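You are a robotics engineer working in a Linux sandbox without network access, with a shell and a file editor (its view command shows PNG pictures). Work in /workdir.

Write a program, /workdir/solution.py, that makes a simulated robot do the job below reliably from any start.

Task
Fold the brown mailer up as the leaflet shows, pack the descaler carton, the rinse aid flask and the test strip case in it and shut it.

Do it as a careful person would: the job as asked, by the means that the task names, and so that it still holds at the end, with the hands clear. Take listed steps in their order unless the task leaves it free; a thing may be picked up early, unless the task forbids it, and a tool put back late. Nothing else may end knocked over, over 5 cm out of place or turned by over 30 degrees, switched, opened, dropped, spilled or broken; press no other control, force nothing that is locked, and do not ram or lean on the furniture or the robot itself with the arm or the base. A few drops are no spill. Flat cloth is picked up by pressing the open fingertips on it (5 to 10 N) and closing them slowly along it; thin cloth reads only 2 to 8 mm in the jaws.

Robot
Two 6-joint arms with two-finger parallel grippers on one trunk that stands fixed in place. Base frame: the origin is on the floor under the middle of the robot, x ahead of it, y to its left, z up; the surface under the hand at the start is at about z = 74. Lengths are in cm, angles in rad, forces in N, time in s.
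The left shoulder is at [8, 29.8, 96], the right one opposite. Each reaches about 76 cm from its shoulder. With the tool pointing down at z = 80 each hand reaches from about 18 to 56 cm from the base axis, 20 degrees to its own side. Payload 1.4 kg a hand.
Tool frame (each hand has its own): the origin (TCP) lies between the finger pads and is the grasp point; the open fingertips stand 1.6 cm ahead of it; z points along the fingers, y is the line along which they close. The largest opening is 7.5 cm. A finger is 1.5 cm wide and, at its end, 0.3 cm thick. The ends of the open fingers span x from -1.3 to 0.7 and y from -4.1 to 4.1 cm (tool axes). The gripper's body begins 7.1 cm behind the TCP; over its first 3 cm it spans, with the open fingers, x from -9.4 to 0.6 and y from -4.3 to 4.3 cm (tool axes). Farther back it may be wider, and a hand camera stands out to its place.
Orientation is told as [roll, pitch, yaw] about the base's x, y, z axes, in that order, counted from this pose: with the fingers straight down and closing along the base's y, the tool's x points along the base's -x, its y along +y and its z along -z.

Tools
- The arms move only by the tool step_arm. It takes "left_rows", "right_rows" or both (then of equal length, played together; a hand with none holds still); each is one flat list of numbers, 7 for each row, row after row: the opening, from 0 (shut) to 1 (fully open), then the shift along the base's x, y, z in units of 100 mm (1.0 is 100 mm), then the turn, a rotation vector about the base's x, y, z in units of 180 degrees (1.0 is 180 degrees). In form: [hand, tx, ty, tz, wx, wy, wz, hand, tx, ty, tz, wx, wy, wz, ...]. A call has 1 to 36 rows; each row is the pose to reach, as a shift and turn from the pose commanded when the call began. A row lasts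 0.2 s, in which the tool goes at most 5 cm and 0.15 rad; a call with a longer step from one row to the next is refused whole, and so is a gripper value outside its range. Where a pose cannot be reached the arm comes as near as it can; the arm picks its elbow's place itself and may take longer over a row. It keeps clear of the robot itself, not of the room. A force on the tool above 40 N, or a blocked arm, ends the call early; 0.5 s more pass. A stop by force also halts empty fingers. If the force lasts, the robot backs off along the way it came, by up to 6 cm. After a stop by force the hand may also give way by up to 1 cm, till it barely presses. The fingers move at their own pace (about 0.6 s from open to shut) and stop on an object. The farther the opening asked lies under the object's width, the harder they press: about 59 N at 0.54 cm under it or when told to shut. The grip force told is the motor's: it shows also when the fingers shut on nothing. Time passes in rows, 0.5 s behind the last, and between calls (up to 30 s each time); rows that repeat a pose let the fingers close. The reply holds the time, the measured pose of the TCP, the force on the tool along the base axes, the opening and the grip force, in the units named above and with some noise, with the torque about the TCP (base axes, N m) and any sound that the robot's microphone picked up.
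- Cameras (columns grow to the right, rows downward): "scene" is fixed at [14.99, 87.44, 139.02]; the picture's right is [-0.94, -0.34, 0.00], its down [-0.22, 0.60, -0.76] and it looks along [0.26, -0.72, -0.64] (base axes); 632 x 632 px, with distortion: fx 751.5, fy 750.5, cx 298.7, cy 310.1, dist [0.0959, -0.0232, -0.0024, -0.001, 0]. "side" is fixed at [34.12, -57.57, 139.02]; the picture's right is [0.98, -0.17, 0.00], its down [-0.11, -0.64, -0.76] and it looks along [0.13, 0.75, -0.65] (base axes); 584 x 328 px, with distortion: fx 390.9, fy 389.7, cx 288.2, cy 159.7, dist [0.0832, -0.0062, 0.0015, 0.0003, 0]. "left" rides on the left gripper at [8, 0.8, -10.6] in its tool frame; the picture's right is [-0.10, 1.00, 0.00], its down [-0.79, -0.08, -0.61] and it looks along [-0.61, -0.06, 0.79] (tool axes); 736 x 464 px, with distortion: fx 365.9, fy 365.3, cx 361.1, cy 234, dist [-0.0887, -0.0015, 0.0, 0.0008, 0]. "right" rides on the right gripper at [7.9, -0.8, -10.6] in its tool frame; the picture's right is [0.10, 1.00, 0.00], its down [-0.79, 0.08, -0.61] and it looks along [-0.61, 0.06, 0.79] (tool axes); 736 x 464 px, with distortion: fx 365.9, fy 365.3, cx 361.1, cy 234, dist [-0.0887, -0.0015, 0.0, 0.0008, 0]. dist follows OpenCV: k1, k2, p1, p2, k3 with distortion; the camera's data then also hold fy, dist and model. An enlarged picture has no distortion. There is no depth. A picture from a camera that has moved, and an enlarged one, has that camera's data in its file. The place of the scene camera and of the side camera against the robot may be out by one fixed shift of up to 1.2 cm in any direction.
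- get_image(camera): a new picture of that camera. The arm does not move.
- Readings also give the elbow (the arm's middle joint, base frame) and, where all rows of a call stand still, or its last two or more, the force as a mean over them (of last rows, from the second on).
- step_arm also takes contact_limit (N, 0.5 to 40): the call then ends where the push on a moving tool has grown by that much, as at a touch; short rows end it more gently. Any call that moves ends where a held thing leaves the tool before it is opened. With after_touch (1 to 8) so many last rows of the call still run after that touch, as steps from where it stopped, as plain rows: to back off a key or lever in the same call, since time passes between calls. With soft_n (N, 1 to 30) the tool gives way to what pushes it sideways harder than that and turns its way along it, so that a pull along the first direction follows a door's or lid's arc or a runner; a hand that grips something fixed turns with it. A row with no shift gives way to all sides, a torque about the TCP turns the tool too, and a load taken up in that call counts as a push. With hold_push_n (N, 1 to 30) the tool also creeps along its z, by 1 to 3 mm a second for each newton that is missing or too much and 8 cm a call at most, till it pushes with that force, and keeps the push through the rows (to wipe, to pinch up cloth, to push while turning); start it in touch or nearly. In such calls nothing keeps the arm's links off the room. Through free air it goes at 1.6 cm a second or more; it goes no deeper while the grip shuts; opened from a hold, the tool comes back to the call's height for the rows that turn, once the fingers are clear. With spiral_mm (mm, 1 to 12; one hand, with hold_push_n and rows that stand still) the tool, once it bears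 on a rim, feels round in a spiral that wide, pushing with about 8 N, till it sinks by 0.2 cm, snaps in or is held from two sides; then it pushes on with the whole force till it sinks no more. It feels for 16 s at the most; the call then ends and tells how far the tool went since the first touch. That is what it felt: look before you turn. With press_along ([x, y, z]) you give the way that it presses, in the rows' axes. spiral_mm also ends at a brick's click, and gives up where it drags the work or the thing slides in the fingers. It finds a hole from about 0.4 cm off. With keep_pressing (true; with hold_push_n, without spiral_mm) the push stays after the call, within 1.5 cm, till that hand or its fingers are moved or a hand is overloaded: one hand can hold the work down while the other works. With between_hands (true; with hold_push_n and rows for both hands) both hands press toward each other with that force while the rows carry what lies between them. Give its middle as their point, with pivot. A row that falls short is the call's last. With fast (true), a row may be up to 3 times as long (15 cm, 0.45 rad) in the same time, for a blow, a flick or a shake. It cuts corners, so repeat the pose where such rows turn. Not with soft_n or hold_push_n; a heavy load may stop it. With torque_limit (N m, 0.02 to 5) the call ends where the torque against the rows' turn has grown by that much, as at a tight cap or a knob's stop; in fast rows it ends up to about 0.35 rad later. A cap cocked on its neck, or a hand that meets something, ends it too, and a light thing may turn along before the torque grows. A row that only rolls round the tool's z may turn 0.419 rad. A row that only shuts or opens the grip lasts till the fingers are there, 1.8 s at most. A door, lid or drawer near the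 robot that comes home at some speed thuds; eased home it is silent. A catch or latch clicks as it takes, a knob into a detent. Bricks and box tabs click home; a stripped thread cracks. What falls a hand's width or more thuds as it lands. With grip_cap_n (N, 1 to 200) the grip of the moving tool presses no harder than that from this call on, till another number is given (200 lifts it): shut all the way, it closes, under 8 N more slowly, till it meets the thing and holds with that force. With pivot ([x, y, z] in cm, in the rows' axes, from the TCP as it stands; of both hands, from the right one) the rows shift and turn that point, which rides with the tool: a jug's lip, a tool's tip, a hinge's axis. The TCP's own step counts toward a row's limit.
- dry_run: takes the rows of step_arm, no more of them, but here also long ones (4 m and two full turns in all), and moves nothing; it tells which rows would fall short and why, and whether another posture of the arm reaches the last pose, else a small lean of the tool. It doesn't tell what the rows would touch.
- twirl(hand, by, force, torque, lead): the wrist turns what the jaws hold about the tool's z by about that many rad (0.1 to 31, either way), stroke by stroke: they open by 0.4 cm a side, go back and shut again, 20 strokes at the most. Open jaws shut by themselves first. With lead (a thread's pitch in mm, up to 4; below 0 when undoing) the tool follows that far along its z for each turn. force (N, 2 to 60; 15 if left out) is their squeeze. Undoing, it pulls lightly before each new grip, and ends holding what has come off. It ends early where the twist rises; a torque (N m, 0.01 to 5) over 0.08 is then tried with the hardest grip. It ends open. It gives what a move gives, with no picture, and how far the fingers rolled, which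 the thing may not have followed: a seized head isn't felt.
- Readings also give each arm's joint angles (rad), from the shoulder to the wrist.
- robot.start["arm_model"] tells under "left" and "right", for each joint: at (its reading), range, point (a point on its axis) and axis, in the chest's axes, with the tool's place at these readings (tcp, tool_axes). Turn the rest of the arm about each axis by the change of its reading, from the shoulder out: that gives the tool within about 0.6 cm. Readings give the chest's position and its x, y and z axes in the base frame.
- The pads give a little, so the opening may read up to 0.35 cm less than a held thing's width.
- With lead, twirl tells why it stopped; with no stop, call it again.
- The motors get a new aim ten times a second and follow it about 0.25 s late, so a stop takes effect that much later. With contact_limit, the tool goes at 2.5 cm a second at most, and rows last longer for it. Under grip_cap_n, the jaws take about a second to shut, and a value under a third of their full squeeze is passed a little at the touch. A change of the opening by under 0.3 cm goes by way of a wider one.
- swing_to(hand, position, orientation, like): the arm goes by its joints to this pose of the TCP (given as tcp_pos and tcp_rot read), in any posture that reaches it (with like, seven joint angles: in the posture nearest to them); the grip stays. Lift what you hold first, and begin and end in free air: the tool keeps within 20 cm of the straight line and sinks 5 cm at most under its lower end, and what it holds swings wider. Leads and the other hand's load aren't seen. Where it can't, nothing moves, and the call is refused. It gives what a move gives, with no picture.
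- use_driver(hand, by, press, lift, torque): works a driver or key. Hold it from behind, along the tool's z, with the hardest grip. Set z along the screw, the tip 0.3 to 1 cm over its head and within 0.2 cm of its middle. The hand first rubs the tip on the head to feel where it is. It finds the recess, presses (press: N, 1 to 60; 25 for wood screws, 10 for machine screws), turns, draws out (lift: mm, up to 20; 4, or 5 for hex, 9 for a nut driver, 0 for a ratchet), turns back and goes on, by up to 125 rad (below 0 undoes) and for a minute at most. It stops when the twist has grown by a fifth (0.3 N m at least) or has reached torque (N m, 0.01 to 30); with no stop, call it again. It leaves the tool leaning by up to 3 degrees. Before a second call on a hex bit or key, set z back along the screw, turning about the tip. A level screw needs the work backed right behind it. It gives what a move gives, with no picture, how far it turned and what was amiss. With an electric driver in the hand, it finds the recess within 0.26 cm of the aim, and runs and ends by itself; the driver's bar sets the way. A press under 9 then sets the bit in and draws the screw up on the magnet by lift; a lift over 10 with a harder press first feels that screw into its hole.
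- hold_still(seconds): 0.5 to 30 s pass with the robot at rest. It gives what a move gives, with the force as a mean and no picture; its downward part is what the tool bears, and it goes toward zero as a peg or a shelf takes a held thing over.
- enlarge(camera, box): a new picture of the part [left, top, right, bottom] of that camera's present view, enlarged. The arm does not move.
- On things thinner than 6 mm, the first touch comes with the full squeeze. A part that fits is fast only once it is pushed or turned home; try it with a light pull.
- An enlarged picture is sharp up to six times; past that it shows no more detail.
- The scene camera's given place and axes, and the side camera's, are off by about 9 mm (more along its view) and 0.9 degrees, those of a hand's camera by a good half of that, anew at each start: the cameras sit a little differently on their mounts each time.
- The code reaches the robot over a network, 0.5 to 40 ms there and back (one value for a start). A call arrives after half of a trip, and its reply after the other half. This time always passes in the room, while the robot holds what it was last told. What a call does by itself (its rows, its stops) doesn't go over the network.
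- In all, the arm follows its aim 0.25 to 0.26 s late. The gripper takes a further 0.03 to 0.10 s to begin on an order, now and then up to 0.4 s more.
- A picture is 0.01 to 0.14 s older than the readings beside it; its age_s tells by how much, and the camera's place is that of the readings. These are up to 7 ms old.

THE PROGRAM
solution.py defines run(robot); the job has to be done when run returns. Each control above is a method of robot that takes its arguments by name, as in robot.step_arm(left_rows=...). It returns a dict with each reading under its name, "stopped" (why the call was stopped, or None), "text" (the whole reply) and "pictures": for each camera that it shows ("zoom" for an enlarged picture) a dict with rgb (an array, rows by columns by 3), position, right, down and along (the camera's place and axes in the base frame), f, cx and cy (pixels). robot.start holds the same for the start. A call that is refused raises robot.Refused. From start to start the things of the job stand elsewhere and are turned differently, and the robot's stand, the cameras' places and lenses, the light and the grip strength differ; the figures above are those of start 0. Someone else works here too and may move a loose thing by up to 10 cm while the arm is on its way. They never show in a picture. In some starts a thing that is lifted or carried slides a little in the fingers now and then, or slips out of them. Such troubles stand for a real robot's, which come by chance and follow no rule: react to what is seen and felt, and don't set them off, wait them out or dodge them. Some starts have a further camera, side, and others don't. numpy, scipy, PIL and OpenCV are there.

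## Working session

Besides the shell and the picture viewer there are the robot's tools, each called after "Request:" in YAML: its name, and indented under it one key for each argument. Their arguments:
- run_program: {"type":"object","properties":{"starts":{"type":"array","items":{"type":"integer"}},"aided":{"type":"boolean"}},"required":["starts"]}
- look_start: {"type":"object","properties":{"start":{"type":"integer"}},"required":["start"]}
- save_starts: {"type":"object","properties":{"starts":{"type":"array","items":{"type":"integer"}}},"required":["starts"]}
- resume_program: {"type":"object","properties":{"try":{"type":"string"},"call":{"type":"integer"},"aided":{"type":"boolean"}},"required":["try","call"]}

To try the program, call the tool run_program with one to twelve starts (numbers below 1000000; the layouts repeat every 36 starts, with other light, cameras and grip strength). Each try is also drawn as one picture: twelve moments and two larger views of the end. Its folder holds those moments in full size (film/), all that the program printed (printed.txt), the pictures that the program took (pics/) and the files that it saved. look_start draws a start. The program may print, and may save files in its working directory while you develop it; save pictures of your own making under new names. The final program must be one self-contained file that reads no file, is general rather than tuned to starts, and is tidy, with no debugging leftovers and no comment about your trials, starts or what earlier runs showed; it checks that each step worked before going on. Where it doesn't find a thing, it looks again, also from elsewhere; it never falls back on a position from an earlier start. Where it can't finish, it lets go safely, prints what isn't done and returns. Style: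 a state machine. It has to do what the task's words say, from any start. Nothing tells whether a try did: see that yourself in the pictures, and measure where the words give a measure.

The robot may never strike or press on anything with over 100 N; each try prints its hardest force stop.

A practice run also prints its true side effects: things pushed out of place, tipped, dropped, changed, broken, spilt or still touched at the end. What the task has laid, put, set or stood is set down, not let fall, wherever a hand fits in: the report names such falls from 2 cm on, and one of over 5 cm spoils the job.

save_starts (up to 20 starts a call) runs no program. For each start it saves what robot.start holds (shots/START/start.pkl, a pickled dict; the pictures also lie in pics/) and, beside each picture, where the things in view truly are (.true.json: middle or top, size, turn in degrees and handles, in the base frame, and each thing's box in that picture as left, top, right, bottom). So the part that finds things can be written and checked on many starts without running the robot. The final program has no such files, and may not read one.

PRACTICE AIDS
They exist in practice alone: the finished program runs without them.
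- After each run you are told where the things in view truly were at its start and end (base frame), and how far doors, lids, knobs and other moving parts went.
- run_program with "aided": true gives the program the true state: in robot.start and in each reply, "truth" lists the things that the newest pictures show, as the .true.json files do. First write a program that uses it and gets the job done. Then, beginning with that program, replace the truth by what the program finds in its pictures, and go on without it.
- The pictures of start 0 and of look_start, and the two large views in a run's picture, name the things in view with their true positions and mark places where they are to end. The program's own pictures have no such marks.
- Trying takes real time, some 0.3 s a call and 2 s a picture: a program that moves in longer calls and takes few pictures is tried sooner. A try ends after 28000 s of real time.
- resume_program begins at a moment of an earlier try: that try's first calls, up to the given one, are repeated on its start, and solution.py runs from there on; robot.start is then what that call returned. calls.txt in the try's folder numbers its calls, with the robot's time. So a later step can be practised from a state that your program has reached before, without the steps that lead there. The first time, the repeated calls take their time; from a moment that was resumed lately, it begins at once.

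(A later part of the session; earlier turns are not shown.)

```bash
cd /workdir; cat src/g_plan.py src/h_crew.py
```

```text
# ------------------------------------------------------------------ planning

Choice = namedtuple('Choice', 'score hand move swept')
HAND_GAP = 3.5
LIFTED = 5.5
HANDLES = ('front', 'right wing', 'left wing')
BUILDING_PLACE = Frame(39.5, 0, -90)
SHUTTING_PLACE = Frame(37.5, 5, -10)


def ranked(options, frame, mailer, skip=()):
    """Of options (hand, move, cost) in a frame, those that the arms can do, best first."""
    choices = []
    for hand, move, cost in options:
        poses = frame.poses(key_poses(move))
        score, swept = ease(hand, poses)
        if score > 0:
            cost += sum(0.4 for mishap in MISHAPS[hand] if any(pose.near(mishap, 4, 11) for pose in poses))
            choices.append(Choice(score - cost - max(0, 0.5 - mailer.room(swept, skip)) / 2, hand, move, swept))
    return sorted(choices, key=lambda choice: -choice.score)


def best(choices, what):
    if not choices:
        raise Setback(f'no hand can {what}')
    return choices[0]


def paired(workers, holders, frame, across=0 * X):
    """The best pair of a working and a holding hand that keep clear of each other, in a list.

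    A holder does best where it is not set off from the worker in the direction `across`.
    """
    top, found = -np.inf, []
    for hand in HANDS:
        others = [holder for holder in holders if holder.hand != hand]
        bodies = np.array([balls(other.hand, frame.pose(other.move['press'][0])) for other in others]).reshape(-1, 4)
        merits = vec(*(other.score for other in others))
        places = vec(*(other.move['press'][0].place @ across for other in others))
        for worker in (worker for worker in workers if worker.hand == hand and others):
            scores = np.minimum(worker.score, merits) + 0.2 * (worker.score + merits)
            if scores.max() <= top:
                break
            apart = (cdist(bodies[:, :3], worker.swept[:, :3]) - worker.swept[:, 3]).min(1) - bodies[:, 3]
            room = apart.reshape(len(others), -1).min(1)
            scores -= np.abs(places - worker.move['down'][0].place @ across) / 25 + np.maximum(0, 6 - room) / 5
            scores[room < HAND_GAP] = -np.inf
            if scores.max() > top:
                top, found = scores.max(), [(worker, others[scores.argmax()])]
    return found


def plan_sightings(hand, target, count=6):
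    """Poses from which a hand's camera sees the table round a target, as unlike one another as may be."""
    ahead = (target - arm_base(hand)) * (1, 1, 0)
    distance, ahead = norm(ahead), ahead / norm(ahead)
    target = target - np.clip(distance - 40, 0, 14) * ahead
    poses = [gazing(target - back * turn(Z, swing) @ ahead + up * Z, target)
             for swing, back, up in product((-85, -45, 0, 45, 85), (7, 14, 21, 28), (20, 26))]
    poses = [pose for pose in poses if ease(hand, [pose])[0] > 0.5]
    joints, chosen = np.array([joints_for(hand, pose) for pose in poses]), [0]
    while len(chosen) < min(count, len(poses)):
        chosen.append(cdist(joints, joints[chosen]).min(1).argmax())
    return [poses[i] for i in sorted(chosen, key=lambda i: joints[i, 5])]


def flap_approaches(flap):
    """The hands, the places along a flap and the sides for the gripper's tail from which it may be worked."""
    across = cross(Z, FLAPS[flap][1])
    return product(HANDS, (-7, -3.5, 3.5, 7) if flap == 'front' else (0,), (across, -across))


def plan_prying(mailer, flap):
    options = ((hand, prying(flap, along, tail, lean, top), abs(lean) / 60 + (35 - top) / 20)
               for hand, along, tail in flap_approaches(flap) for lean, top in product((-14, 0, 12, 22, 30), (26, 30, 35)))
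    return best(ranked(options, mailer.frame, mailer, [flap]), 'lift the ' + flap)


def plan_holding(mailer, flap, hands, spots, push):
    """Ways to pin the mailer at some spots, clear of a flap that is being folded over."""
    options = ((hand, holding(spot, turn(Z, angle) @ X, lean, FULL_WIDTH, push), abs(lean) / 200)
               for hand, spot, angle, lean in product(hands, spots, range(0, 360, 45), (-20, 0, 15, 24, 32)))
    passing = [mailer.folded({flap: angle}) for angle in (110, 130, 150)]
    return [holder for holder in ranked(options, mailer.frame, mailer) if min(each.room(holder.swept) for each in passing) > 0]


def plan_wedging(mailer, flap, lower=0):
    """A hand that folds the front wall or a wing, and one that holds the panel next to it."""
    outward = FLAPS[flap][1]
    if flap == 'front':
        top, push, spots = 149, 25, product((-7, -3.5, 0, 3.5, 7), (2, 3.3))
    else:
        top, push, spots = 168, 18, product(vec(-3, -5.5, -7.8) * outward[0], (14.5, 17.5, 20))
    options = ((hand, wedging(flap, along, tail, lean, tilt, mailer[flap], top, lower),
                abs(lean) / 100 + max(0, 20 - tilt + 12 * (tilt > 22)) / 50)
               for hand, along, tail in flap_approaches(flap) for lean, tilt in product((-15, 0, 15, 28), (0, 10, 20, 25, 32)))
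    workers = ranked(options, mailer.frame, mailer, [name for name in NAMES if flap in name])
    holders = plan_holding(mailer, flap, sorted({OTHER[worker.hand] for worker in workers}), spots, push)
    return best(paired(workers, holders, mailer.frame, cross(Z, outward)), 'fold the ' + flap)


def first_flap(mailer):
    """The flap that is best folded where the blank lies, to serve as its handle."""
    def merit(flap):
        try:
            choices = plan_prying(mailer, flap), *plan_wedging(mailer.folded({flap: 10}), flap)
        except Setback:
            return -9
        return min(choice.score for choice in choices) + 0.4 * (flap == 'front')

    if mailer['front'] > LIFTED or merit('front') > 0.65:
        return 'front'
    return next((flap for flap in HANDLES if mailer[flap] > LIFTED), None) or max(HANDLES, key=merit)


def plan_cranking(mailer):
    rest = (mailer['back'], mailer.lid) if mailer['back'] > 10 else (0, 0)
    workers = ranked((('right', cranking(lean, *rest), abs(lean - 20) / 80) for lean in (8, 16, 24, 32)),
                     mailer.frame, mailer, ['right wing', 'lid'])
    holders = ranked((('left', holding(CRANK_HOLD, turn(Z, angle) @ X, 30, 0.6, 29, 0.13 * Y), 0) for angle in (5, 15)),
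                     mailer.frame, mailer.folded({'back': 135, 'lid': -126}))
    return best(paired(workers, holders, mailer.frame), 'fold the back wall')


def carrying_frames(mailer, goal, far):
    """The frames on the mailer's way to a goal, bent toward the robot where it would reach beyond x = far."""
    count = int(max(abs(wrap(goal.yaw - mailer.frame.yaw)) / 6, norm(goal.origin - mailer.frame.origin) / 1.5)) + 2
    frames = [mailer.frame.toward(goal, part) for part in np.linspace(0, 1, count)]
    reach = [np.vstack(mailer.moved(frame).outline())[:, 0].max() for frame in frames]
    far = max(far, reach[0], reach[-1])
    return [Frame(frame.origin[0] - max(0, x - far), frame.origin[1], frame.yaw) for frame, x in zip(frames, reach)]


def handles(mailer):
    """The grips by which the mailer may be carried, each with its cost and the panels that it may touch."""
    if mailer['right outer'] > 80:
        for hand, side, lean in product(HANDS, HANDS, (0, 15, 30)):
            yield (hand, wall_gripping(SIGN[side], 0, 4.4, lean, 0), abs(lean - 15) / 60), [name for name in NAMES if side in name]
        return
    for flap in [flap for flap in HANDLES if mailer[flap] > 65]:
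        ways = product((-4, 4), [mailer[flap]]) if flap == 'front' else product([0], (mailer[flap], 90))
        for hand, (along, angle), end, lean in product(HANDS, ways, (1, -1), (0, 15, 30, -15)):
            yield (hand, flap_gripping(mailer, flap, along, angle, end, lean), abs(lean) / 60 + 0.3 * (flap != 'front')), [flap, 'lid']


def plan_carrying(mailer, frames):
    """The grip that carries the mailer farthest along the frames, those that it passes, and the panel that it takes."""
    plans = []
    for option, skip in handles(mailer):
        passed = list(takewhile(bool, (ranked([option], frame, mailer.moved(frame), skip) for frame in frames)))
        if len(passed) > 1:
            swept = np.vstack([choices[0].swept for choices in passed[::3] + passed[-1:]])
            plans.append((Choice(min(choices[0].score for choices in passed), *option[:2], swept), frames[:len(passed)], skip[0]))
    return best(sorted(plans, key=lambda plan: -len(plan[1]) - 3 * plan[0].score), 'move the mailer')


def plan_lid(mailer, make, what):
    """The lean at which a move of the left hand on the lid goes best, and that move."""
    moves = {lean: make(mailer['back'], mailer.lid, mailer['tuck'], lean) for lean in (8, 16, 22, 28, 35)}
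    options = [('left', move, abs(lean - 15) / 50) for lean, move in moves.items()]
    chosen = best(ranked(options, mailer.frame, mailer, NAMES), what).move
    return next((lean, move) for lean, move in moves.items() if move is chosen)


def cells(points):
    return (points[..., :2] - GRID[0, 0, :2]) / CELL


def room_map(shapes):
    """For each cell of the grid, how far it lies outside some convex shapes; below 0 inside them."""
    canvas = np.ones(GRID.shape[:2], np.uint8)
    for corners in shapes:
        cv2.fillConvexPoly(canvas, cv2.convexHull((cells(corners) * 8).astype(np.int32)), 0, shift=3)
    outside, inside = (cv2.distanceTransform(part, cv2.DIST_L2, 5) * CELL for part in (canvas, 1 - canvas))
    return np.minimum(outside, 50) - inside


def item_rim(name, frame):
    """Points round an item, with room for the flask's cap."""
    half = ITEMS[name][0] / 2 + 1.9 * X * name.endswith('flask')
    return frame.points(np.array(list(product((-1, -0.5, 0, 0.5, 1), (-1, 1), (0,)))) * half)


class Table:
    """The part of the table that may be used, as a map of the distance from its border."""

    def __init__(self, views, shapes):
        corners = np.vstack(shapes)
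        low, high = corners.min(0), corners.max(0)
        self.far = max(60, high[0])
        self.flat_place = Frame(np.clip(self.far - 29, 31.5, 38.5), 0, -90)
        votes = sum(bare_table(view, GRID.reshape(-1, 3)) for view in views).reshape(GRID.shape[:2])
        usable = ((votes > 0) | (room_map(shapes) < 2.5)).astype(np.uint8)
        usable = cv2.morphologyEx(usable, cv2.MORPH_CLOSE, np.ones((3, 3)))
        usable &= ((GRID >= (max(18, low[0] - 4), low[1] - 8, 0)) & (GRID <= (self.far, max(34, high[1] + 2), 99))).all(2)
        self.room = cv2.distanceTransform(usable, cv2.DIST_L2, 5) * CELL

    def room_while_flat(self, blank, flap):
        """For each cell, how far it lies outside what the blank and the hands will need if this flap is folded first."""
        carried = blank.folded({flap: 90})
        swept = [corners for frame in carrying_frames(carried, self.flat_place, self.far) for corners in carried.moved(frame).outline()]
        worked = blank.outline([flap]) + Mailer(self.flat_place).outline(['left wing', 'right wing'])
        return np.minimum.reduce([room_map(swept) - 1.5, room_map(worked) - 4.2, room_while_building(carried)])


def room_while_building(mailer):
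    """For each cell, how far it lies outside what the mailer and the hands need at the building place."""
    placed = mailer.moved(BUILDING_PLACE)
    worked = ['base'] + ['front'] * (mailer['front'] < 60) + [side + ' inner' for side in HANDS]
    return np.minimum(room_map(placed.outline()) - 1.5, room_map(placed.outline(worked)) - 4.2)


def in_the_way(name, frame, room):
    return lookup(room, cells(item_rim(name, frame))[None]).min() < 0


def plan_packing(name, frame, mailer, floor):
    """Grips on an item from which it can be laid in the box, each with its path from beside the box into it."""
    plans = []
    options = [(hand, item_grip(name, end, lean), abs(lean - 12) / 60) for hand, end, lean in product(HANDS, (1, -1), (10, 18, 27))]
    for choice in ranked(options, frame, mailer):
        grip, k = choice.move['shut'][0], SIGN[choice.hand]
        laid = grip.turned(turn(Z, 0 if grip.axes[0, 0] * k > 0 else 180), shift=vec(0, 0.5, floor))
        laying = {'beside': [laid.shifted(vec(k * 18, 0, 3.2 - floor))],
                  'over': [laid.shifted(vec(k * x, 0, 9 - floor)) for x in (17, 0)], 'down': [laid.raised(0.5)]}
        plans += [(choice._replace(score=min(choice.score, end.score)), end)
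                  for end in ranked([(choice.hand, laying, 0)], mailer.frame, mailer, NAMES)]
    return sorted(plans, key=lambda plan: -plan[0].score)


def free_spots(name, frame, room):
    """Frames at which the item lies where the map has room, nearest first."""
    centres = GRID[::3, ::3].reshape(-1, 3)
    spots = []
    for yaw in range(0, 180, 30):
        rims = centres[:, None] + item_rim(name, Frame(0, 0, yaw)) - TABLE * Z
        for centre, spare in zip(centres, lookup(room, cells(rims)).min(1)):
            if spare > 0:
                spots.append((norm(centre - frame.origin) - 3 * min(spare, 2), Frame(*centre[:2], yaw)))
    return [spot for _, spot in sorted(spots, key=lambda spot: spot[0])]


def plan_picking(name, frame, mailer):
    options = [(hand, item_grip(name, end, lean, skew, along), abs(lean) / 100 + abs(skew) / 40 + along / 4)
               for hand, end, lean, skew, along in product(HANDS, (1, -1), (-20, 0, 15, 30, 44), (0, 14, -14), (0, 1))]
    return ranked(options, frame, mailer)


def plan_shifting(name, frame, grips, table, room, others):
    """One of these grips, and a spot out of the way where the item can be set down; or None.

    Spots from which it can be packed directly come first, and wide margins before narrow ones.
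    """
    grips = sorted((grip for hand in HANDS for grip in [grip for grip in grips if grip.hand == hand][:4]), key=lambda grip: -grip.score)
    easy = [grip for grip in grips if grip.score > min(0.35, grips[0].score - 0.15)]
    for usable, (slack, packable) in product((easy, grips[len(easy):]), ((0, True), (1.2, True), (0.6, False), (2.2, False))):
        free = np.minimum(np.minimum(room, others - 4) + slack, table.room - 0.5)
        for spot, grip, flip in product(free_spots(name, frame, free)[:400], usable, (0, 180)):
            goal = Frame(*spot.origin[:2], spot.yaw + flip)
            if ease(grip.hand, goal.poses(key_poses(grip.move)))[0] > 0.3:
                if not packable or any(plan[0].score > 0.3 for plan in plan_packing(name, spot, Mailer(BUILDING_PLACE), CARD)):
                    return grip, goal
    return None


def plan_dragging(name, frame, mailer, others):
    """A pull that brings an item nearer to an arm."""
    options = []
    for hand, aside, slope in product(HANDS, (0, 20, -20, 40, -40), (48, 55, 65)):
        inward = (arm_base(hand) - frame.origin) * (1, 1, 0)
        toward = frame.axes.T @ turn(Z, aside) @ inward / norm(inward)
        distance = np.clip(norm(inward) - 44, 5, 16)
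        passed = frame.points(np.outer(np.linspace(0, distance, 4), toward))
        blocked = max(0, 5 - min(mailer.distances(passed).min(), lookup(others, cells(passed)[None]).min()))
        options.append((hand, dragging(name, toward, slope, distance), abs(aside) / 80 + blocked / 3 + norm(inward) / 30))
    return best(ranked(options, frame, mailer), 'reach the ' + name)

# ---------------------------------------------------------- moving and looking

LOOKOUTS = ((30, 24, 100), (28, 34, 99), (25, 44, 98), (22, 52, 100))


def locate(views, guess, shapes, reach, doubted=()):
    """The fit of the mailer to the views.

    `shapes` are the crease angles that it may have by now, `reach` is how far it may
    have slid, and the `doubted` creases may stand at any angle.
    """
    def fitted(mailer, slide, loose):
        creases = np.where(np.abs(mailer.angles) > 1, 2.5, 0.3)
        creases[[INDEX[name] for name in loose]] = 10
        return Fit(views, mailer, vec(1, 1, 3) * slide, creases, [0.05, 0.05, 0.05, 0.12, 0.12, 0.12])

    loose = sorted({name for shape in shapes for name in shape})
    fit = fitted(guess, reach, loose)
    fit.align([0, 1, 2], vec(0.4, 0.4, 1.5) * reach, 3 + int(np.log2(reach)))
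    fit.refine()
    if shapes:
        placed = fit.mailer()
        chosen = max((placed.folded(shape) for shape in shapes), key=lambda mailer: fitted(mailer, 1, ()).full_score(0 * fit.change))
        fit = fitted(chosen, 1, loose)
        fit.refine((8, 6, 4, 3, 3))
    if doubted:
        fit = fitted(fit.mailer(), 1, doubted)
        for name in doubted:
            fit.scan(name, np.arange(-16, 112, 8))
        fit = fitted(fit.mailer(), 1, loose)
        fit.refine((8, 6, 4, 3, 3))
    return fit


class Crew(Arms):
    """Takes the hands round the mailer and keeps track of it."""

    def __init__(self, robot):
        super().__init__(robot)
        self.mailer = None
        self.shapes, self.views = [], []
        self.releases = {}

    def body(self, hand):
        return balls(hand, self.pose(hand), self.joints(hand))

    def clearances(self, hand, pose, other):
        q = joints_for(hand, pose)
        if joint_room(q) < -0.02:
            return np.full(6, -99.0)
        body = balls(hand, pose, q)
        load = [(*(pose.place + pose.axes @ vec(x, 0, 1)), 3) for x in (-2.5, 2.5) if hand == self.laden]
        return vec(self.mailer.room(np.vstack([body, *load])), gap(body, other) - 2.8, platform_room(body) - 0.3,
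                   table_room(body) - 2, pose.place[2] - TABLE - 4.5, 60 - (body[:, 0] + body[:, 3]).max())

    def route(self, hand, goal):
        """A path through free air to the goal, or None."""
        start, other = self.goal(hand), self.body(OTHER[hand])
        if joint_room(joints_for(hand, goal)) < 0:
            return None
        ends = np.minimum(*(self.clearances(hand, pose, other) for pose in (start, goal))) - 0.3
        needed = np.minimum(1.5, ends)
        needed[1] = np.clip(ends[1], 0, 1.5 + 1.5 * self.meetings)
        home = Pose(vec(32, -26 * SIGN[hand], 99), DOWN, goal.width)
        for via, height in product(([], [home]), (0, 84, 88, 93, 98, 104)):
            first, last = (pose.raised(max(0, height - pose.place[2])) for pose in (start, goal))
            stops = [stop for stop in (start, first, *via, last, goal) if joint_room(joints_for(hand, stop)) > -0.02]
            path = [pose for a, b in zip(stops, stops[1:]) if norm(a.place - b.place) > 0.01 for pose in joint_path(hand, a, b)]
            if all((self.clearances(hand, pose, other) >= needed).all() for pose in path):
                return path or [goal]
        return None

    def reach(self, hand, goal):
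        path = self.route(hand, goal)
        if path is None and OTHER[hand] not in self.releases:
            self.park(OTHER[hand], LOOKOUTS[2:])
            path = self.route(hand, goal)
        if path is None:
            raise Setback(f'the {hand} hand finds no way')
        self.play({hand: path}, step=4.4, swing=7.7, hold=1, free=True)

    def park(self, hand, places=LOOKOUTS, avoid=None):
        """Takes a hand to a place from which it sees the mailer, clear of some balls."""
        middle = self.mailer.frame.points((0, 5, 0))
        for (x, y, z), part in product(places, (0, 0.25, 0.5, 1)):
            ahead = vec(x + 22, -y * SIGN[hand], TABLE)
            pose = gazing(vec(x, -y * SIGN[hand], z), middle + (ahead - middle) * part)
            if ease(hand, [pose])[0] > 0 and (avoid is None or gap(balls(hand, pose), avoid) > 6):
                if pose.near(self.goal(hand), 1, 15):
                    return
                path = self.route(hand, pose)
                if path:
                    self.play({hand: path}, step=4.4, swing=7.7, hold=1, free=True)
                    return

    def park_both(self):
        hands = sorted(HANDS, key=lambda hand: self.goal(hand).place[2], reverse=True)
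        for hand in hands:
            self.park(hand, LOOKOUTS[:1], self.body(OTHER[hand]))
        for hand in hands:
            self.park(hand)

    def look(self, cameras, reach=1.0, doubted=()):
        """Brings the mailer's pose and creases up to date; returns whether it was seen clearly."""
        self.views, fits = [self.view(camera) for camera in cameras], []
        for each in (reach, 3 * reach, 9 * reach):
            fit = locate(self.views, self.mailer, self.shapes, each, doubted)
            fits.append((fit.share(), fit.mailer()))
            if fits[-1][0] > 0.72:
                break
        share, mailer = max(fits, key=lambda fit: fit[0] - 0.05 * (fit is not fits[0]))
        if share > 0.6:
            self.mailer, self.shapes = mailer, []
        return share > 0.6

    def expect(self, changes, *others):
        """Notes the crease angles that a step should leave, and those that it may leave if it fails."""
        self.mailer = self.mailer.folded(changes)
        self.shapes = [changes, *others] * bool(others)

    def do(self, hand, path, **manner):
        self.play({hand: self.mailer.frame.poses(path)}, **manner)

    def follow(self, hand, path, hinge=None):
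        """Takes a loaded hand along a path, allowing at each pose for what it is off.

        Round a hinge that runs along the mailer's x, the hand gives way along the radius.
        """
        frame, arm, given = self.mailer.frame, self.arm[hand], 0.0
        for pose in path:
            radius = 0 * X if hinge is None else (pose.place - hinge) * (0, 1, 1)
            radius = frame.axes @ radius / max(norm(radius), 1)
            self.play({hand: [frame.pose(pose).moved(given * radius)]}, step=1)
            off = self.error(hand) @ radius
            arm.goal, given = arm.goal.moved(-off * radius), given - off
            self.trim(hand, 0.5)

    def go_over(self, hand, move, frame):
        if OTHER[hand] not in self.releases:
            swept = np.vstack([balls(hand, pose) for pose in frame.poses(key_poses(move)) if joints_for(hand, pose) is not None])
            if gap(self.body(OTHER[hand]), swept) < 6:
                self.park(OTHER[hand], avoid=swept)
        self.reach(hand, frame.pose(move['over'][0]))

    def begin(self, hand, move):
        self.approach(hand, move)
        self.descend(hand, move)

    def approach(self, hand, move):
        """Takes the hand over the place of a move and looks once more."""
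        planned = self.mailer.frame
        self.go_over(hand, move, planned)
        if not (self.look([hand]) or OTHER[hand] in self.releases or self.look([OTHER[hand]])):
            raise Setback('the mailer is not seen clearly')
        if not self.mailer.frame.near(planned, 2.5, 7):
            raise Setback('the mailer lies elsewhere now')

    def descend(self, hand, move):
        self.releases[hand] = self.mailer.frame.poses(move['over'][::-1])
        self.do(hand, move['over'] + move['down'], hold=1, free=True)
        self.settle(hand)

    def hold(self, hand, move):
        """Sets a hand to hold the mailer till it is told to let go."""
        self.begin(hand, move)
        self.releases[hand] = self.mailer.frame.poses(move['leave'])
        if 'shut' in move:
            self.shut_on(hand, move['shut'])
        self.do(hand, move['press'], step=0.4 if 'shut' not in move else 1)

    def shut_on(self, hand, path):
        self.do(hand, path, hold=3)
        if self.width(hand) < 0.08:
            raise Setback(f'the {hand} hand has missed the card')

    def back_off(self, hand):
        """Opens the jaws a little, and takes them off whatever they touch and above the mailer."""
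        self.releases.pop(hand)
        self.arm[hand].cap, self.arm[hand].bias = FULL_GRIP, np.zeros(6)
        pose = self.pose(hand).opened(min(FULL_WIDTH, self.width(hand) + 2))
        path = [pose, pose, pose.drawn(3)] + [pose.drawn(5).raised(up) for up in (4, 8, 12) if pose.place[2] + up < 94]
        self.play({hand: list(takewhile(lambda pose: joint_room(joints_for(hand, pose)) > -0.02, path))}, step=1.5)

    def let_go(self, hand, path=None):
        """Takes the hand off the mailer, along this path or the one that was kept for it."""
        kept = self.releases.pop(hand)
        self.arm[hand].cap, self.arm[hand].bias = FULL_GRIP, np.zeros(6)
        self.play({hand: self.mailer.frame.poses(path) if path else kept}, step=1.5)
```

```bash
cd /workdir; cat src/e_arm.py; cat /tmp/ideal_all.txt | cut -c1-330 | head -60; cat dev/build.py; cat dev/lg
```

```text
# ---------------------------------------------------------------------- arms

FRICTION = vec(0.25, 1.3, 0.9, 0.9, 0.6, 0.6) * DEG
NEAR_ENOUGH = vec(0.06, 0.08, 0.08, 0.15, 0.15, 0.4) * DEG
LARGEST_BIAS = vec(2, 2, 2, 5, 5, 3) * DEG
FULL_GRIP = 200
# The poses in which each arm has been stopped; other ways are tried first from then on.
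MISHAPS = {hand: [] for hand in HANDS}


def rows_between(start, end, step, swing):
    """The number of rows in which no row moves more than `step`, turns more than `swing` or adds over 4 N."""
    needs = (norm(end.place - start.place) / step, norm(turn_of(end.axes @ start.axes.T)) / swing,
             norm(end.force - start.force) / 4)
    return max(1, int(np.ceil(max(needs) - 1e-6)))


def subdivided(starts, paths, step, swing):
    """The hands' paths, cut into rows that are played together."""
    rows, last = {hand: [] for hand in paths}, dict(starts)
    for poses in zip(*paths.values()):
        count = max(rows_between(last[hand], pose, step, swing) for hand, pose in zip(paths, poses))
        for hand, pose in zip(paths, poses):
            rows[hand] += [last[hand].toward(pose, (i + 1) / count) for i in range(count)]
            last[hand] = pose
    return rows


class Arm:
    """Turns the poses that a hand is to take into orders that allow for its soft, rubbing joints."""

    def __init__(self, hand):
        self.hand = hand
        self.goal = self.told = None
        self.cap = self.told_cap = FULL_GRIP
        self.lag = np.array([-FRICTION, FRICTION])
        self.heading, self.bias = np.zeros(6), np.zeros(6)

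    def order(self, offsets):
        q = joints_for(self.hand, self.goal)
        q = q + joint_torques(self.hand, q, self.goal) / STIFFNESS + self.bias - offsets
        q += self.lag.mean(0) + (self.lag[1] - self.lag[0]) / 2 * self.heading
        return pose_at(self.hand, np.clip(q, LOWER + 0.003, UPPER - 0.003), self.goal.width)

    def advance(self, pose, offsets):
        moved = joints_for(self.hand, pose) - joints_for(self.hand, self.goal)
        self.heading = np.clip(self.heading + np.clip(moved / (0.15 * DEG), -1, 1), -1, 1)
        self.goal = pose
        return self.order(offsets)

    def learn(self, before, after):
        """Notes how far each joint trails its order; `before` and `after` are readings around a free move."""
        trail = joints_for(self.hand, self.told) - after
        for j in np.flatnonzero((np.abs(self.heading) > 0.99) & (np.abs(trail) < 2.5 * DEG)):
            side, sign = int(self.heading[j] > 0), self.heading[j]
            if (after[j] - before[j]) * sign > 0.1 * DEG or (trail[j] - self.lag[side, j]) * sign > 0:
                self.lag[side, j] += 0.6 * (trail[j] - self.lag[side, j])


class Arms:
    """Both arms and the cameras, in true coordinates."""

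    def __init__(self, robot):
        self.robot = robot
        self.reading = robot.start
        self.calibration = Calibration()
        self.arm = {hand: Arm(hand) for hand in HANDS}
        self.clicks, self.meetings, self.laden = 0, 0, None

    def read_joints(self, hand):
        return np.delete(self.reading[hand + '_joint angles'], 2)

    def joints(self, hand):
        return self.read_joints(hand) + self.calibration.offsets[hand]

    def width(self, hand):
        return self.reading[hand + '_gripper_width']

    def pose(self, hand):
        return pose_at(hand, self.joints(hand), self.width(hand))

    def goal(self, hand):
        return self.arm[hand].goal

    def error(self, hand):
        return self.goal(hand).place - self.pose(hand).place

    def bearing(self, hand):
        return self.reading[hand + '_force'][2] > 8

    def call(self, control, **arguments):
        try:
            self.reading = getattr(self.robot, control)(**arguments)
        except self.robot.Refused as refusal:
            raise Setback(f'a call was refused: {refusal}') from refusal
        self.clicks += self.reading['text'].count('click')
        self.meetings += 'meet the other arm' in self.reading['text']

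    def wait(self, seconds):
        self.call('hold_still', seconds=seconds)

    def restart(self, hand, width):
        """Orders the arm to the pose that it reads, so that its order is known again, and makes that its goal."""
        arm, place, turned = self.arm[hand], self.reading[hand + '_tcp_pos'], self.reading[hand + '_tcp_rot']
        arm.told = Pose(place, Rotation.from_euler('xyz', turned).as_matrix() @ DOWN, min(width, FULL_WIDTH))
        self.relax(hand)
        self.call('swing_to', hand=hand, position=list(place), orientation=list(turned),
                  like=list(self.reading[hand + '_joint angles']))

    def relax(self, hand):
        """Makes the pose that the hand is in its goal, without load."""
        arm = self.arm[hand]
        arm.goal = pose_at(hand, np.clip(self.joints(hand), LOWER + 0.01, UPPER - 0.01), arm.told.width)
        arm.heading, arm.bias = np.zeros(6), np.zeros(6)

    def play(self, paths, step=2.5, swing=6.0, hold=0, free=False):
        """Moves the hands along their paths; `hold` repeats the last row and `free` says that nothing is touched."""
        rows = subdivided({hand: self.goal(hand) for hand in paths}, paths, step, swing)
        if any(joint_room(joints_for(hand, pose)) < -0.03 for hand in rows for pose in rows[hand]):
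            raise Setback('a pose is out of reach')
        before = {hand: self.read_joints(hand) for hand in rows}
        for hand, poses in rows.items():
            rows[hand] = [self.arm[hand].advance(pose, self.calibration.offsets[hand]) for pose in poses]
            rows[hand] += rows[hand][-1:] * hold
        self.send(rows)
        for hand in rows if free else ():
            self.arm[hand].learn(before[hand], self.read_joints(hand))

    def send(self, rows):
        """Sends orders, and takes them up again where a call ends only because something left the fingers."""
        while any(rows.values()):
            rows = subdivided({hand: self.arm[hand].told for hand in rows}, rows, 4.8, 8.3)
            arguments = {'grip_cap_n': arm.cap for arm in map(self.arm.get, rows) if arm.cap != arm.told_cap}
            for hand, poses in rows.items():
                told = self.arm[hand].told
                arguments[hand + '_rows'] = [float(value) for pose in poses[:36] for value in (
                    min(1.0, max(0.0, pose.width / FULL_WIDTH)), *((pose.place - told.place) / 10),
                    *(turn_of(pose.axes @ told.axes.T) / 180))]
            self.call('step_arm', **arguments)
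            for hand, poses in rows.items():
                self.arm[hand].told, self.arm[hand].told_cap = poses[:36][-1], self.arm[hand].cap
            done = self.after_stop(rows) if self.reading['stopped'] or 'out of reach' in self.reading['text'] else 36
            rows = {hand: poses[done:] for hand, poses in rows.items()}

    def after_stop(self, rows):
        """A stop voids both arms' orders.  Returns the number of rows that need not be sent again."""
        stopped, slip = self.reading['stopped'], re.search(r'stopped in row (\d+).*left the tool', self.reading['text'])
        if not slip or self.laden:
            for hand in HANDS if stopped else rows:
                self.restart(hand, self.arm[hand].told.width if hand not in rows else self.width(hand))
            for hand in rows:
                MISHAPS[hand].append(self.pose(hand))
            raise Setback('an arm was stopped' if stopped else 'an arm fell short')
        done = int(slip.group(1)) - 1
        for hand, arm in self.arm.items():
            kept = arm.told, arm.goal, arm.heading, arm.bias
            self.restart(hand, rows[hand][done].width if hand in rows else arm.told.width)
            order, arm.goal, arm.heading, arm.bias = kept
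            if hand not in rows and norm(arm.goal.force) > 0:
                self.send({hand: [order]})
        return done

    def settle(self, hand, tolerance=0.15):
        """Brings a free hand to its goal against the joints' friction, or just above what it touches there."""
        arm = self.arm[hand]
        for _ in range(4):
            if self.bearing(hand):
                self.play({hand: [arm.goal.raised(0.3)]}, hold=1)
                continue
            if norm(self.error(hand)) < tolerance:
                break
            before = self.read_joints(hand)
            off = joints_for(hand, arm.goal) - self.joints(hand)
            arm.heading = np.where(np.abs(off) > NEAR_ENOUGH, np.sign(off), arm.heading / 2)
            self.send({hand: [arm.order(self.calibration.offsets[hand])] * 2})
            arm.learn(before, self.read_joints(hand))

    def trim(self, hand, gain):
        """Allows in later orders for a part of what a loaded hand is off its goal."""
        arm = self.arm[hand]
        off = joints_for(hand, arm.goal) - self.joints(hand)
        arm.bias = np.clip(arm.bias + gain * off, -LARGEST_BIAS, LARGEST_BIAS)

    def view(self, camera):
        """A camera's picture with its true pose and the robot masked."""
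        view = View(self.robot.get_image(camera=camera)['pictures'][camera])
        if camera in HANDS:
            view.hand, view.joints = camera, self.read_joints(camera)
            view.place, view.axes = self.calibration.camera(camera, view.joints)
        view.mask_robot(camera, {hand: self.pose(hand) for hand in HANDS}, {hand: self.joints(hand) for hand in HANDS}, 4)
        return view


0 surve shift.dc shift.tsc shift.tsc F carry carry RW LW crank carry SIDES PACK LID t811 cpu9 | OK; 
1 surve shift.dc LW carry RW crank carry F SIDES PACK LID t801 cpu11 | OK; 
2 surve shift.tsc shift.dc shift.raf F carry RW LW crank carry SIDES PACK LID t822 cpu10 | OK; 
3 surve shift.raf shift.dc shift.tsc F carry RW LW crank carry SIDES PACK LID t823 cpu13 | OK; 
4 surve shift.raf F carry RW LW crank SIDES pack.tsc pack.dc pack.dc shift.dc pack.dc pack.raf LID t778 cpu11 | OK; 
5 surve F carry RW LW crank SIDES pack.tsc pack.dc pack.tsc shift.tsc drag.tsc pack.tsc pack.raf pack.raf shift.raf pack.raf LID t776 cpu10 | OK; 
6 surve shift.dc shift.tsc F carry RW LW crank carry SIDES PACK LID t820 cpu8 | OK; 
7 surve shift.dc shift.tsc F carry RW LW crank carry SIDES PACK LID t787 cpu11 | OK; 
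8 surve shift.tsc shift.raf F carry RW LW crank carry SIDES pack.tsc pack.dc pack.dc shift.dc pack.dc pack.raf LID t838 cpu12 | OK; 
9 surve shift.dc shift.raf shift.tsc F carry RW LW crank SIDES PACK LID t800 cpu10 | OK; 
10 surve shift.dc shift.tsc shift.raf LW carry RW crank carry F SIDES PACK LID t841 cpu11 | OK; 
11 surve shift.raf shift.dc shift.tsc F carry carry RW LW crank SIDES PACK LID t826 cpu7 | OK; 
12 surve shift.raf shift.dc F carry RW LW crank SIDES PACK LID t776 cpu9 | OK; 
13 surve shift.dc shift.tsc shift.raf RW carry LW crank carry F SIDES PACK LID t825 cpu20 | OK; 
14 surve shift.raf RW carry carry ! carry ! carry ! carry ! carry ! carry ! carry ! carry ! carry ! carry ! carry ! t117 cpu17 | carry: no hand can move the mailer; carry: no hand can move the mailer; carry: no hand can move the mailer; carry: no hand can move the mailer; carry: no hand can move the mailer; carry: no hand can mo
15 surve shift.dc shift.tsc F carry RW LW crank SIDES PACK LID t785 cpu11 | OK; 
16 surve shift.tsc shift.dc F carry RW LW crank carry SIDES PACK LID t796 cpu20 | OK; 
17 surve shift.raf shift.dc shift.tsc RW carry carry ! carry ! carry ! carry ! carry ! carry ! carry ! carry ! carry ! carry ! carry ! t164 cpu12 | carry: no hand can move the mailer; carry: no hand can move the mailer; carry: no hand can move the mailer; carry: no hand can move the mailer; carry: no hand can move the mailer; ca
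18 surve shift.raf F carry RW LW crank SIDES pack.tsc pack.dc pack.tsc shift.tsc pack.dc shift.dc PACK LID t796 cpu11 | OK; 
19 surve shift.tsc F carry RW LW crank SIDES PACK LID t766 cpu10 | OK; 
20 surve F carry RW LW crank SIDES pack.tsc pack.dc pack.tsc shift.tsc drag.tsc pack.tsc pack.raf LID t752 cpu10 | OK; 
21 surve shift.tsc RW LW crank carry F SIDES PACK LID t763 cpu8 | OK; 
22 surve shift.raf shift.tsc RW carry LW crank carry F SIDES PACK LID t805 cpu12 | OK; 
23 surve shift.tsc shift.raf shift.dc F carry RW LW crank SIDES PACK LID t808 cpu13 | OK; 
24 surve shift.raf F carry carry RW LW crank carry SIDES pack.tsc pack.dc pack.dc shift.dc pack.dc pack.raf LID t833 cpu12 | OK; 
25 surve shift.dc shift.tsc RW LW crank carry F SIDES PACK LID t781 cpu10 | OK; 
26 surve shift.dc F carry RW LW crank carry SIDES PACK LID t780 cpu21 | OK; 
27 surve shift.dc shift.tsc F carry RW LW crank SIDES PACK LID t787 cpu12 | OK; 
28 surve shift.tsc F carry RW LW crank SIDES pack.tsc pack.dc ! find.dc pack.raf LID t764 cpu12 | pack descaler carton: the left hand finds no way; OK; 
29 surve shift.dc shift.tsc RW carry carry LW crank F SIDES PACK LID t817 cpu20 | OK; 
30 surve shift.dc shift.tsc LW carry RW crank carry F SIDES pack.tsc pack.dc pack.tsc shift.tsc pack.tsc pack.raf LID t835 cpu13 | OK; 
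31 surve shift.dc shift.raf F carry RW LW crank carry SIDES PACK LID t816 cpu14 | OK; 
32 surve shift.dc shift.tsc RW carry LW crank carry F SIDES PACK LID t820 cpu13 | OK; 
33 surve shift.dc shift.raf F carry RW LW crank carry SIDES PACK LID t819 cpu14 | OK; 
34 surve shift.dc shift.tsc F carry RW LW crank SIDES PACK LID t784 cpu11 | OK; 
35 surve shift.dc shift.tsc LW carry RW crank carry F SIDES PACK LID t799 cpu12 | OK; 
"""build.py [final] | [opt=value ...] [run checkpoint] [+extra]"""
import sys,glob,base64,os
args=sys.argv[1:]
parts=[open(f).read().strip('\n') for f in sorted(glob.glob('/workdir/src/*.py'))]
code='\n\n\n'.join(parts)+'\n'
if args[:1]!=['final']:
    opts=[a for a in args if '=' in a]; extra=[a[1:] for a in args if a[0]=='+']; rest=[a for a in args if '=' not in a and a[0]!='+']
    code+=open('/workdir/dev/hooks.py').read()+''.join(open('/workdir/dev/%s.py'%e).read() for e in extra)+'OPT.update(%s)\n'%', '.join(opts); st=''
    if rest:
        fs=sorted(glob.glob('/workdir/runs/%s*/cp_*%s*.pkl'%(rest[0],rest[1]))); assert len(fs)==1,fs
        st=base64.b64encode(open(fs[0],'rb').read()).decode(); print('try',fs[0].split('/')[-2],'call',int(fs[0].split('/')[-1].split('_')[1]))
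    code+='STATE = %r\n'%st
open('/workdir/solution.py','w').write(code); compile(code,'solution.py','exec'); print(len(code.split('\n')),'lines')
#!/bin/bash
# lg RUN [from] [to] [more-grep-v]
awk -v a=${2:-0} -v b=${3:-99999} '$1>=a && $1<=b' /workdir/runs/$1*/log.txt | grep -v "settle\|>reach\|>park${4:+\|$4}" | sed 's/  */ /g; s/\. / /g; s/\.\]/]/g; s/\[ /[/g; s/-0 /0 /g; s/ | $//; s/^ //' | cut -c1-170
```

```bash
cd /workdir; grep -n "flat_place, 2.5" -B2 -A4 /tmp/src_ctx18/i_job.py; grep -n "def first_flap" -A16 /tmp/src_ctx18/g_plan.py; cat dev/hooks.py; cat sim/ed.py 2>/dev/null | head -30; cat dev/ideal.py | head -80
```

```text
95-                return 'shift', name
96-        if mailer['back'] < 10:
97:            if not mailer.frame.near(self.table.flat_place, 2.5, 7):
98-                return self.raising(first_flap(mailer)) or ('carry',)
99-            return self.raising('right wing') or self.raising('left wing') or ('crank',)
100-        if mailer['back'] < STANDING['back'] and max(mailer['left back ear'], mailer['right back ear']) < 45:
101-            return 'crank',
103:def first_flap(mailer):
104-    """The flap that is best folded where the blank lies, to serve as its handle."""
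105-    def merit(flap):
106-        try:
107-            choices = plan_prying(mailer, flap), *plan_wedging(mailer.folded({flap: 10}), flap)
108-        except Setback:
109-            return -9
110-        return min(choice.score for choice in choices) + 0.4 * (flap == 'front')
111-
112-    if mailer['front'] > LIFTED or merit('front') > 0.65:
113-        return 'front'
114-    return next((flap for flap in HANDLES if mailer[flap] > LIFTED), None) or max(HANDLES, key=merit)
115-
116-
117-def plan_cranking(mailer):
118-    workers = ranked((('right', cranking(lean), abs(lean - 20) / 80) for lean in (8, 16, 24, 32)),
119-                     mailer.frame, mailer, ['right wing', 'lid'])


# ================================================================ dev harness
import base64, io, pickle, sys, zlib, traceback, time
np.set_printoptions(precision=2, suppress=True, linewidth=200)
OLD = {n: 'brown mailer ' + {'front': 'front wall', 'back': 'back wall', 'tuck': 'tuck flap'}.get(n, n).replace(' wing', ' lid wing').replace(
    'outer', 'outer wall').replace(' top', ' wall top').replace('inner', 'inner wall') for n in NAMES[1:]}
SHORT = {n: ''.join(w[0] for w in n.split()) if ' ' in n else {'front': 'F', 'back': 'B', 'lid': 'L', 'tuck': 'K'}[n] for n in NAMES[1:]}
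OPT = dict(override=False, extra=True, stop=None, until=None)


class Tap:
    def __init__(s, robot):
        s._r, s.n, s.start, s.Refused, s.truth, s.fresh, s.t = robot, 0, robot.start, robot.Refused, {}, set(), 0
        s.pics = 0
        s.take(robot.start)

    def take(s, r):
        s.t = r.get('t', s.t)
        s.fresh = set()
        for thing in r.get('truth') or ():
            s.truth[thing['name']] = dict(thing, at=s.n); s.fresh.add(thing['name'])
        return r

    def __getattr__(s, k):
        f = getattr(s._r, k)
        def call(**kw):
            s.n += 1
            s.pics += k in ('get_image', 'enlarge')
            return s.take(f(**kw))
        return call


class Freezer(pickle.Pickler):
    def persistent_id(self, o):
        return o.__name__ if isinstance(o, type) and globals().get(o.__name__) is o and o.__name__ in ('Pose', 'Frame', 'Mailer', 'Arm', 'Calibration', 'Table') else None


class Thawer(pickle.Unpickler):
    def persistent_load(self, name):
        return globals()[name]


def freeze(o):
    b = io.BytesIO(); Freezer(b).dump(o); return zlib.compress(b.getvalue())


def thaw(b):
    return Thawer(io.BytesIO(zlib.decompress(b))).load()


def shape_text(angles, only=None):
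    return ' '.join('%s%.0f' % (SHORT[n], a) for n, a in angles.items() if abs(a) > 2.4 and (only is None or n in only))


def mailer_text(m):
    return '(%.1f %.1f %.0f) ' % (*m.frame.origin[:2], m.frame.yaw) + shape_text({n: m[n] for n in NAMES[1:]})


class Halt(Exception):
    pass


class Dev(Job):
    def __init__(self, robot):
        super().__init__(Tap(robot))
        self.shift_xy, self.shown = np.zeros(3), {}
        self.file = open(OPT.get('log', 'log.txt'), 'w')

    def log(self, *a, loud=False):
        print('%4d t%4.0f' % (self.robot.n, self.robot.t), *a, file=self.file, flush=True)
        if loud:
            print('%d t%.0f' % (self.robot.n, self.robot.t), *a)

    def true_mailer(self):
        T = self.robot.truth
        if 'brown mailer' not in T:
            return None
        m = T['brown mailer']
        return Mailer(Frame(*(vec(*m['centre'][:2]) + self.shift_xy[:2]), m['yaw']), [0] + [T.get(OLD[n], {}).get('now', 0) for n in NAMES[1:]])

    def changes(self):
        T, out = self.robot.truth, []
        for n in NAMES[1:]:
            if OLD[n] in self.robot.fresh and abs(T[OLD[n]]['now'] - self.shown.get(n, 0)) > 1.5:
                self.shown[n] = T[OLD[n]]['now']; out.append('%s%.0f' % (SHORT[n], self.shown[n]))
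        for n in ('brown mailer', *ITEMS):
            if n in self.robot.fresh:
                now = vec(*T[n]['centre'], T[n]['yaw'] / 7, T[n].get('tilt', 0) / 7)
                if norm(now - self.shown.get(n, 0)) > 0.25:
                    self.shown[n] = now; out.append('%s%s y%.0f t%.0f' % (n.split()[-1], T[n]['centre'], T[n]['yaw'], T[n].get('tilt', 0)))
        return ' '.join(out)

    def caller(self):
        names = [(f.name, f.lineno) for f in traceback.extract_stack()[:-2]]
        names = [x for x in names[[x[0] for x in names].index('step') + 2:] if x[0] not in ('play', 'do', 'look')] if any(x[0] == 'step' for x in names) else names[-2:]
        return '>'.join(x[0] for x in names[-2:]) + (':%d' % (names[0][1] % 1000) if names else '')

    def hand_text(self, h):
        a = self.mailer.frame.axes.T if self.mailer else np.eye(3)
        return '%s e%s F%s w%.2f' % (h[0], np.round(a @ self.error(h), 1), np.round(a @ self.reading[h + '_force']), self.width(h))

    def call(self, control, **arguments):
        super().call(control, **arguments)
        for l in self.reading['text'].split('\n'):
            if any(w in l for w in ('stopped', 'heard', 'out of reach', 'sound')):
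                self.log('   **', l.replace('; the commanded pose is now the measured one', ''))

    def play(self, paths, **manner):
        if OPT.get('calls') and self.robot.n > OPT['calls']:
            raise Halt('calls')
        try:
            super().play(paths, **manner)
        finally:
            self.log('  ', self.caller(), *[self.hand_text(h) for h in paths], '|', self.changes())

    def do(self, hand, path, **manner):
        if OPT.get('fine') and len(path) > 2 and any(f.name in OPT['fine'] for f in traceback.extract_stack()):
            hold = manner.pop('hold', 0)
            for i, pose in enumerate(path):
                super().do(hand, [pose], **manner, hold=hold * (i == len(path) - 1))
        else:
            super().do(hand, path, **manner)

    def settle(self, hand, *a):
        super().settle(hand, *a); self.log('   settle', self.hand_text(hand), '|', self.changes())

    def wait(self, seconds):
        super().wait(seconds); self.log('   wait', seconds, '|', self.changes())

    def view(self, camera):
        view = super().view(camera); view.call, view.camera = self.robot.pics - 1, camera
        return view

    def record(self, kind, **data):
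        data.update(kind=kind, calibration=self.calibration, truth=self.robot.truth, shift=self.shift_xy, n=self.robot.n, where=self.caller(),
                    reading={k: v for k, v in self.reading.items() if k not in ('pictures', 'truth')})
        open('%s_%04d.pkl' % (kind, self.robot.n), 'wb').write(freeze(data))

    def look(self, cameras, reach=1.0, doubted=()):
        guess, shapes, first = self.mailer, self.shapes, self.robot.pics
        extra = [c for c in ('scene', *HANDS) if c not in cameras] if OPT['extra'] and self.robot.truth else []
        for c in extra:
            self.robot.get_image(camera=c)
        t0 = time.process_time()
        failed = not super().look(cameras, reach, doubted)
        self.record('look', cameras=list(cameras), calls=dict(zip([*extra, *cameras], range(first, first + 9))), guess=guess, shapes=shapes, reach=reach, result=self.mailer, first=first)
        true = self.true_mailer()
        self.log('  look', self.caller(), 'FAILED' if failed else '', mailer_text(self.mailer), 'cpu %.1f' % (time.process_time() - t0))
        if true is not None:
            off = {n: self.mailer[n] - true[n] for n in NAMES[1:]}
            d = true.frame.local(self.mailer.frame.origin)
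            bad = failed or not true.frame.near(self.mailer.frame, 1.2, 4) or max(abs(v) for n, v in off.items() if not n.endswith(('top', 'inner'))) > 9 or any(
                abs(off[h + ' top'] + off[h + ' inner']) > (5 if true[h + ' inner'] < 20 else 15) for h in HANDS)
            self.log('       off (%.2f %.2f %.1f)' % (d[0], d[1], wrap(self.mailer.frame.yaw - true.frame.yaw)), shape_text(off), 'BAD' * bad, 'OVERRIDE' * (bad and OPT['override']), '|', self.changes())
            if bad and OPT['override']:
                near = true.frame.near(self.mailer.frame, 1.2, 4) and not failed
                self.mailer, self.shapes, failed = true.moved(self.mailer.frame) if near else true, [], False
        return not failed

    def note_items(self, views, names=ITEMS):
        before = dict(self.items)
        super().note_items(views, names)
        for k, f in self.items.items():
            if f is not before.get(k):
                self.log('  item', k, '%.1f %.1f %.0f' % (*f.origin[:2], f.yaw), 'true', self.robot.truth.get(k, {}).get('centre'))

    def survey(self):
        super().survey()
        true = self.true_mailer()
        c = self.calibration
        self.log('  offsets', *[c.offsets[h] / DEG for h in HANDS], 'mounts', *[c.mounts[h] for h in HANDS])
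        self.log('  mailer', mailer_text(self.mailer), 'items', {k[:4]: '%.1f %.1f %.0f' % (*f.origin[:2], f.yaw) for k, f in self.items.items()}, 'flat', self.table.flat_place.origin)
        if true is not None:
            self.shift_xy = self.shift_xy + self.mailer.frame.origin - true.frame.origin
            self.log('  shift', self.shift_xy, 'yaw %.1f' % wrap(self.mailer.frame.yaw - true.frame.yaw), 'true items', {k[:4]: (self.robot.truth[k]['centre'], self.robot.truth[k]['yaw']) for k in ITEMS if k in self.robot.truth})

    def checkpoint(self, name, state):
        data = {k: v for k, v in self.__dict__.items() if k not in ('robot', 'file', 'reading', 'views')}
        open('cp_%04d_%s.pkl' % (self.robot.n, name.replace(' ', '_')), 'wb').write(freeze(dict(data=data, state=state, n=self.robot.n, t=self.robot.t, truth=self.robot.truth)))

    def step(self, state):
        if state[0] not in ('inspect', 'recover'):
            if state[0] == OPT['stop'] or OPT['until'] and self.robot.t > OPT['until']:
                self.checkpoint(' '.join(state), state)
                raise Halt(state)
            self.story.append('%s@%.0f' % (state[0][:5] + ''.join('.' + ''.join(w[0] for w in s.split()) for s in state[1:]), self.robot.t))
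        self.checkpoint(' '.join(state), state)
        self.log('STATE', *state)
        after = super().step(state)
        if after == ('recover',):
            self.log('SETBACK'); self.story.append('!')
        return after


def run(robot):
    job, state = Dev(robot), ('survey',)
    job.story = []
    if STATE:
        saved = thaw(base64.b64decode(STATE))
        job.__dict__.update({k: v for k, v in saved['data'].items() if k != 'needed_room'})
        job.pinch_radius = OPT.get('radius', job.pinch_radius)
        job.flat_room = saved['data'].get('needed_room', job.flat_room)
        job.robot.n, state, job.story = saved['n'], OPT.get('state', saved['state']), []
        job.robot.truth = {**saved['truth'], **job.robot.truth}
        job.visits[state] -= 1
        if 'left_joint angles' not in job.reading:
            job.wait(0.5)
    try:
        job.work(state)
    except Halt as e:
        print('halted', e)
    except Exception:
        traceback.print_exc(file=sys.stdout); traceback.print_exc(file=job.file)
    print(*job.story, 'end t%.0f' % job.robot.t)
    job.log('END', *job.story)
"""the state machine in a world where every move works: finds planning gaps and crashes"""
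import sys,traceback; sys.path.insert(0,'/workdir/sim')
from ld import *
from lay import layout
N=src(); globals().update(N)
class R:
    class Refused(Exception): pass
class Ideal(Job):
    def __init__(s,n):
        r=R(); r.start=start(n); super().__init__(r); s.T=layout(n); s.t=0; s.story=[]
        s.true={k:Frame(*s.T[k]['centre'][:2],s.T[k]['yaw']) for k in ITEMS}
        N['find_item']=lambda view,name,floor=0:(s.true[name],1.0) if name in s.true else (None,0)
        N['follow_item']=lambda view,name,known:(lambda f:Frame(*f.origin[:2],known.yaw+wrap(2*(f.yaw-known.yaw))/2))(s.true[name])
        N['shows_inside']=lambda *a:True
        s.w=1; s.met=[]
    def send(s,rows):
        s.t+=0.5+0.2*max(map(len,rows.values()))
        for h,p in rows.items():
            s.arm[h].told=p[-1]; s.reading=dict(s.reading); s.reading[h+'_joint angles']=np.insert(joints_for(h,s.goal(h)),2,0)
    def call(s,control,**k): s.t+=k.get('seconds',0.5)
    def width(s,h): return s.w
    def settle(s,*a): pass
    def bearing(s,h): return False
    def trim(s,*a): pass
    def pinching(s,path): return path
    def check_pinch(s,*a): pass
    def check_load(s,name,hand): s.held=name
    def view(s,c): return None
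    def look(s,*a): s.shapes=[]; s.views=[None]; s.t+=1; return True
    def lock(s,side,leave): s.clicks+=1; super().lock(side,leave)
    def set_down(s,hand):
        if s.held in s.items: s.true[s.held]=s.items[s.held]
        else: s.true.pop(s.held,None)
        s.w=0.5; super().set_down(hand); s.w=1
    def drag(s,name):
        c=plan_dragging(name,s.items[name],s.mailer,s.room_beside(name)); f=s.items[name]
        super().drag(name); s.true[name]=Frame(*(f.origin+f.axes@(c.move['pull'][-1].place-c.move['down'][-1].place)*0.85)[:2],f.yaw)
    def survey(s):
        for h in HANDS: s.restart(h,7.5)
        s.mailer=Mailer(Frame(*s.T['brown mailer']['centre'][:2],s.T['brown mailer']['yaw'])); s.items=dict(s.true)
        s.table=Table([View(p) for p in s.robot.start['pictures'].values()],s.mailer.outline()+[item_corners(k,f) for k,f in s.items.items()])
        s.flat_room=s.table.room_while_flat(s.mailer,first_flap(s.mailer))
    def step(s,state):
        if state[0] not in('inspect','recover'): s.story.append(state[0][:5]+''.join('.'+''.join(w[0] for w in x.split()) for x in state[1:]))
        if s.mailer: s.met.append((state,np.r_[s.mailer.frame.origin[:2],s.mailer.frame.yaw],dict(zip(NAMES,s.mailer.angles))))
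        a=super().step(state)
        if a==('recover',): s.story.append('!')
        return a
for n in map(int,sys.argv[1:]):
    j=Ideal(n); t0=time.time()
    import io,contextlib; b=io.StringIO()
    try:
        with contextlib.redirect_stdout(b): j.work()
    except Exception: traceback.print_exc()
    pickle.dump(j.met,open('/tmp/ideal_%d.pkl'%n,'wb'))
    st=' '.join(j.story).replace('twist.r twist.l pry.ri roll.r pry.li roll.l','SIDES').replace('pack.dc pack.tsc pack.raf','PACK').replace('pack.tsc pack.dc pack.raf','PACK').replace('carry creas tuck_','LID')
    for f in('f','rw','lw'): st=st.replace('pry.%s fold.%s'%(f,f),f.upper())
    print(n,st,'t%.0f cpu%.0f'%(j.t,time.time()-t0),'|',b.getvalue().replace('The mailer is packed and shut.','OK').replace('\n','; ')[:400],flush=True)
```

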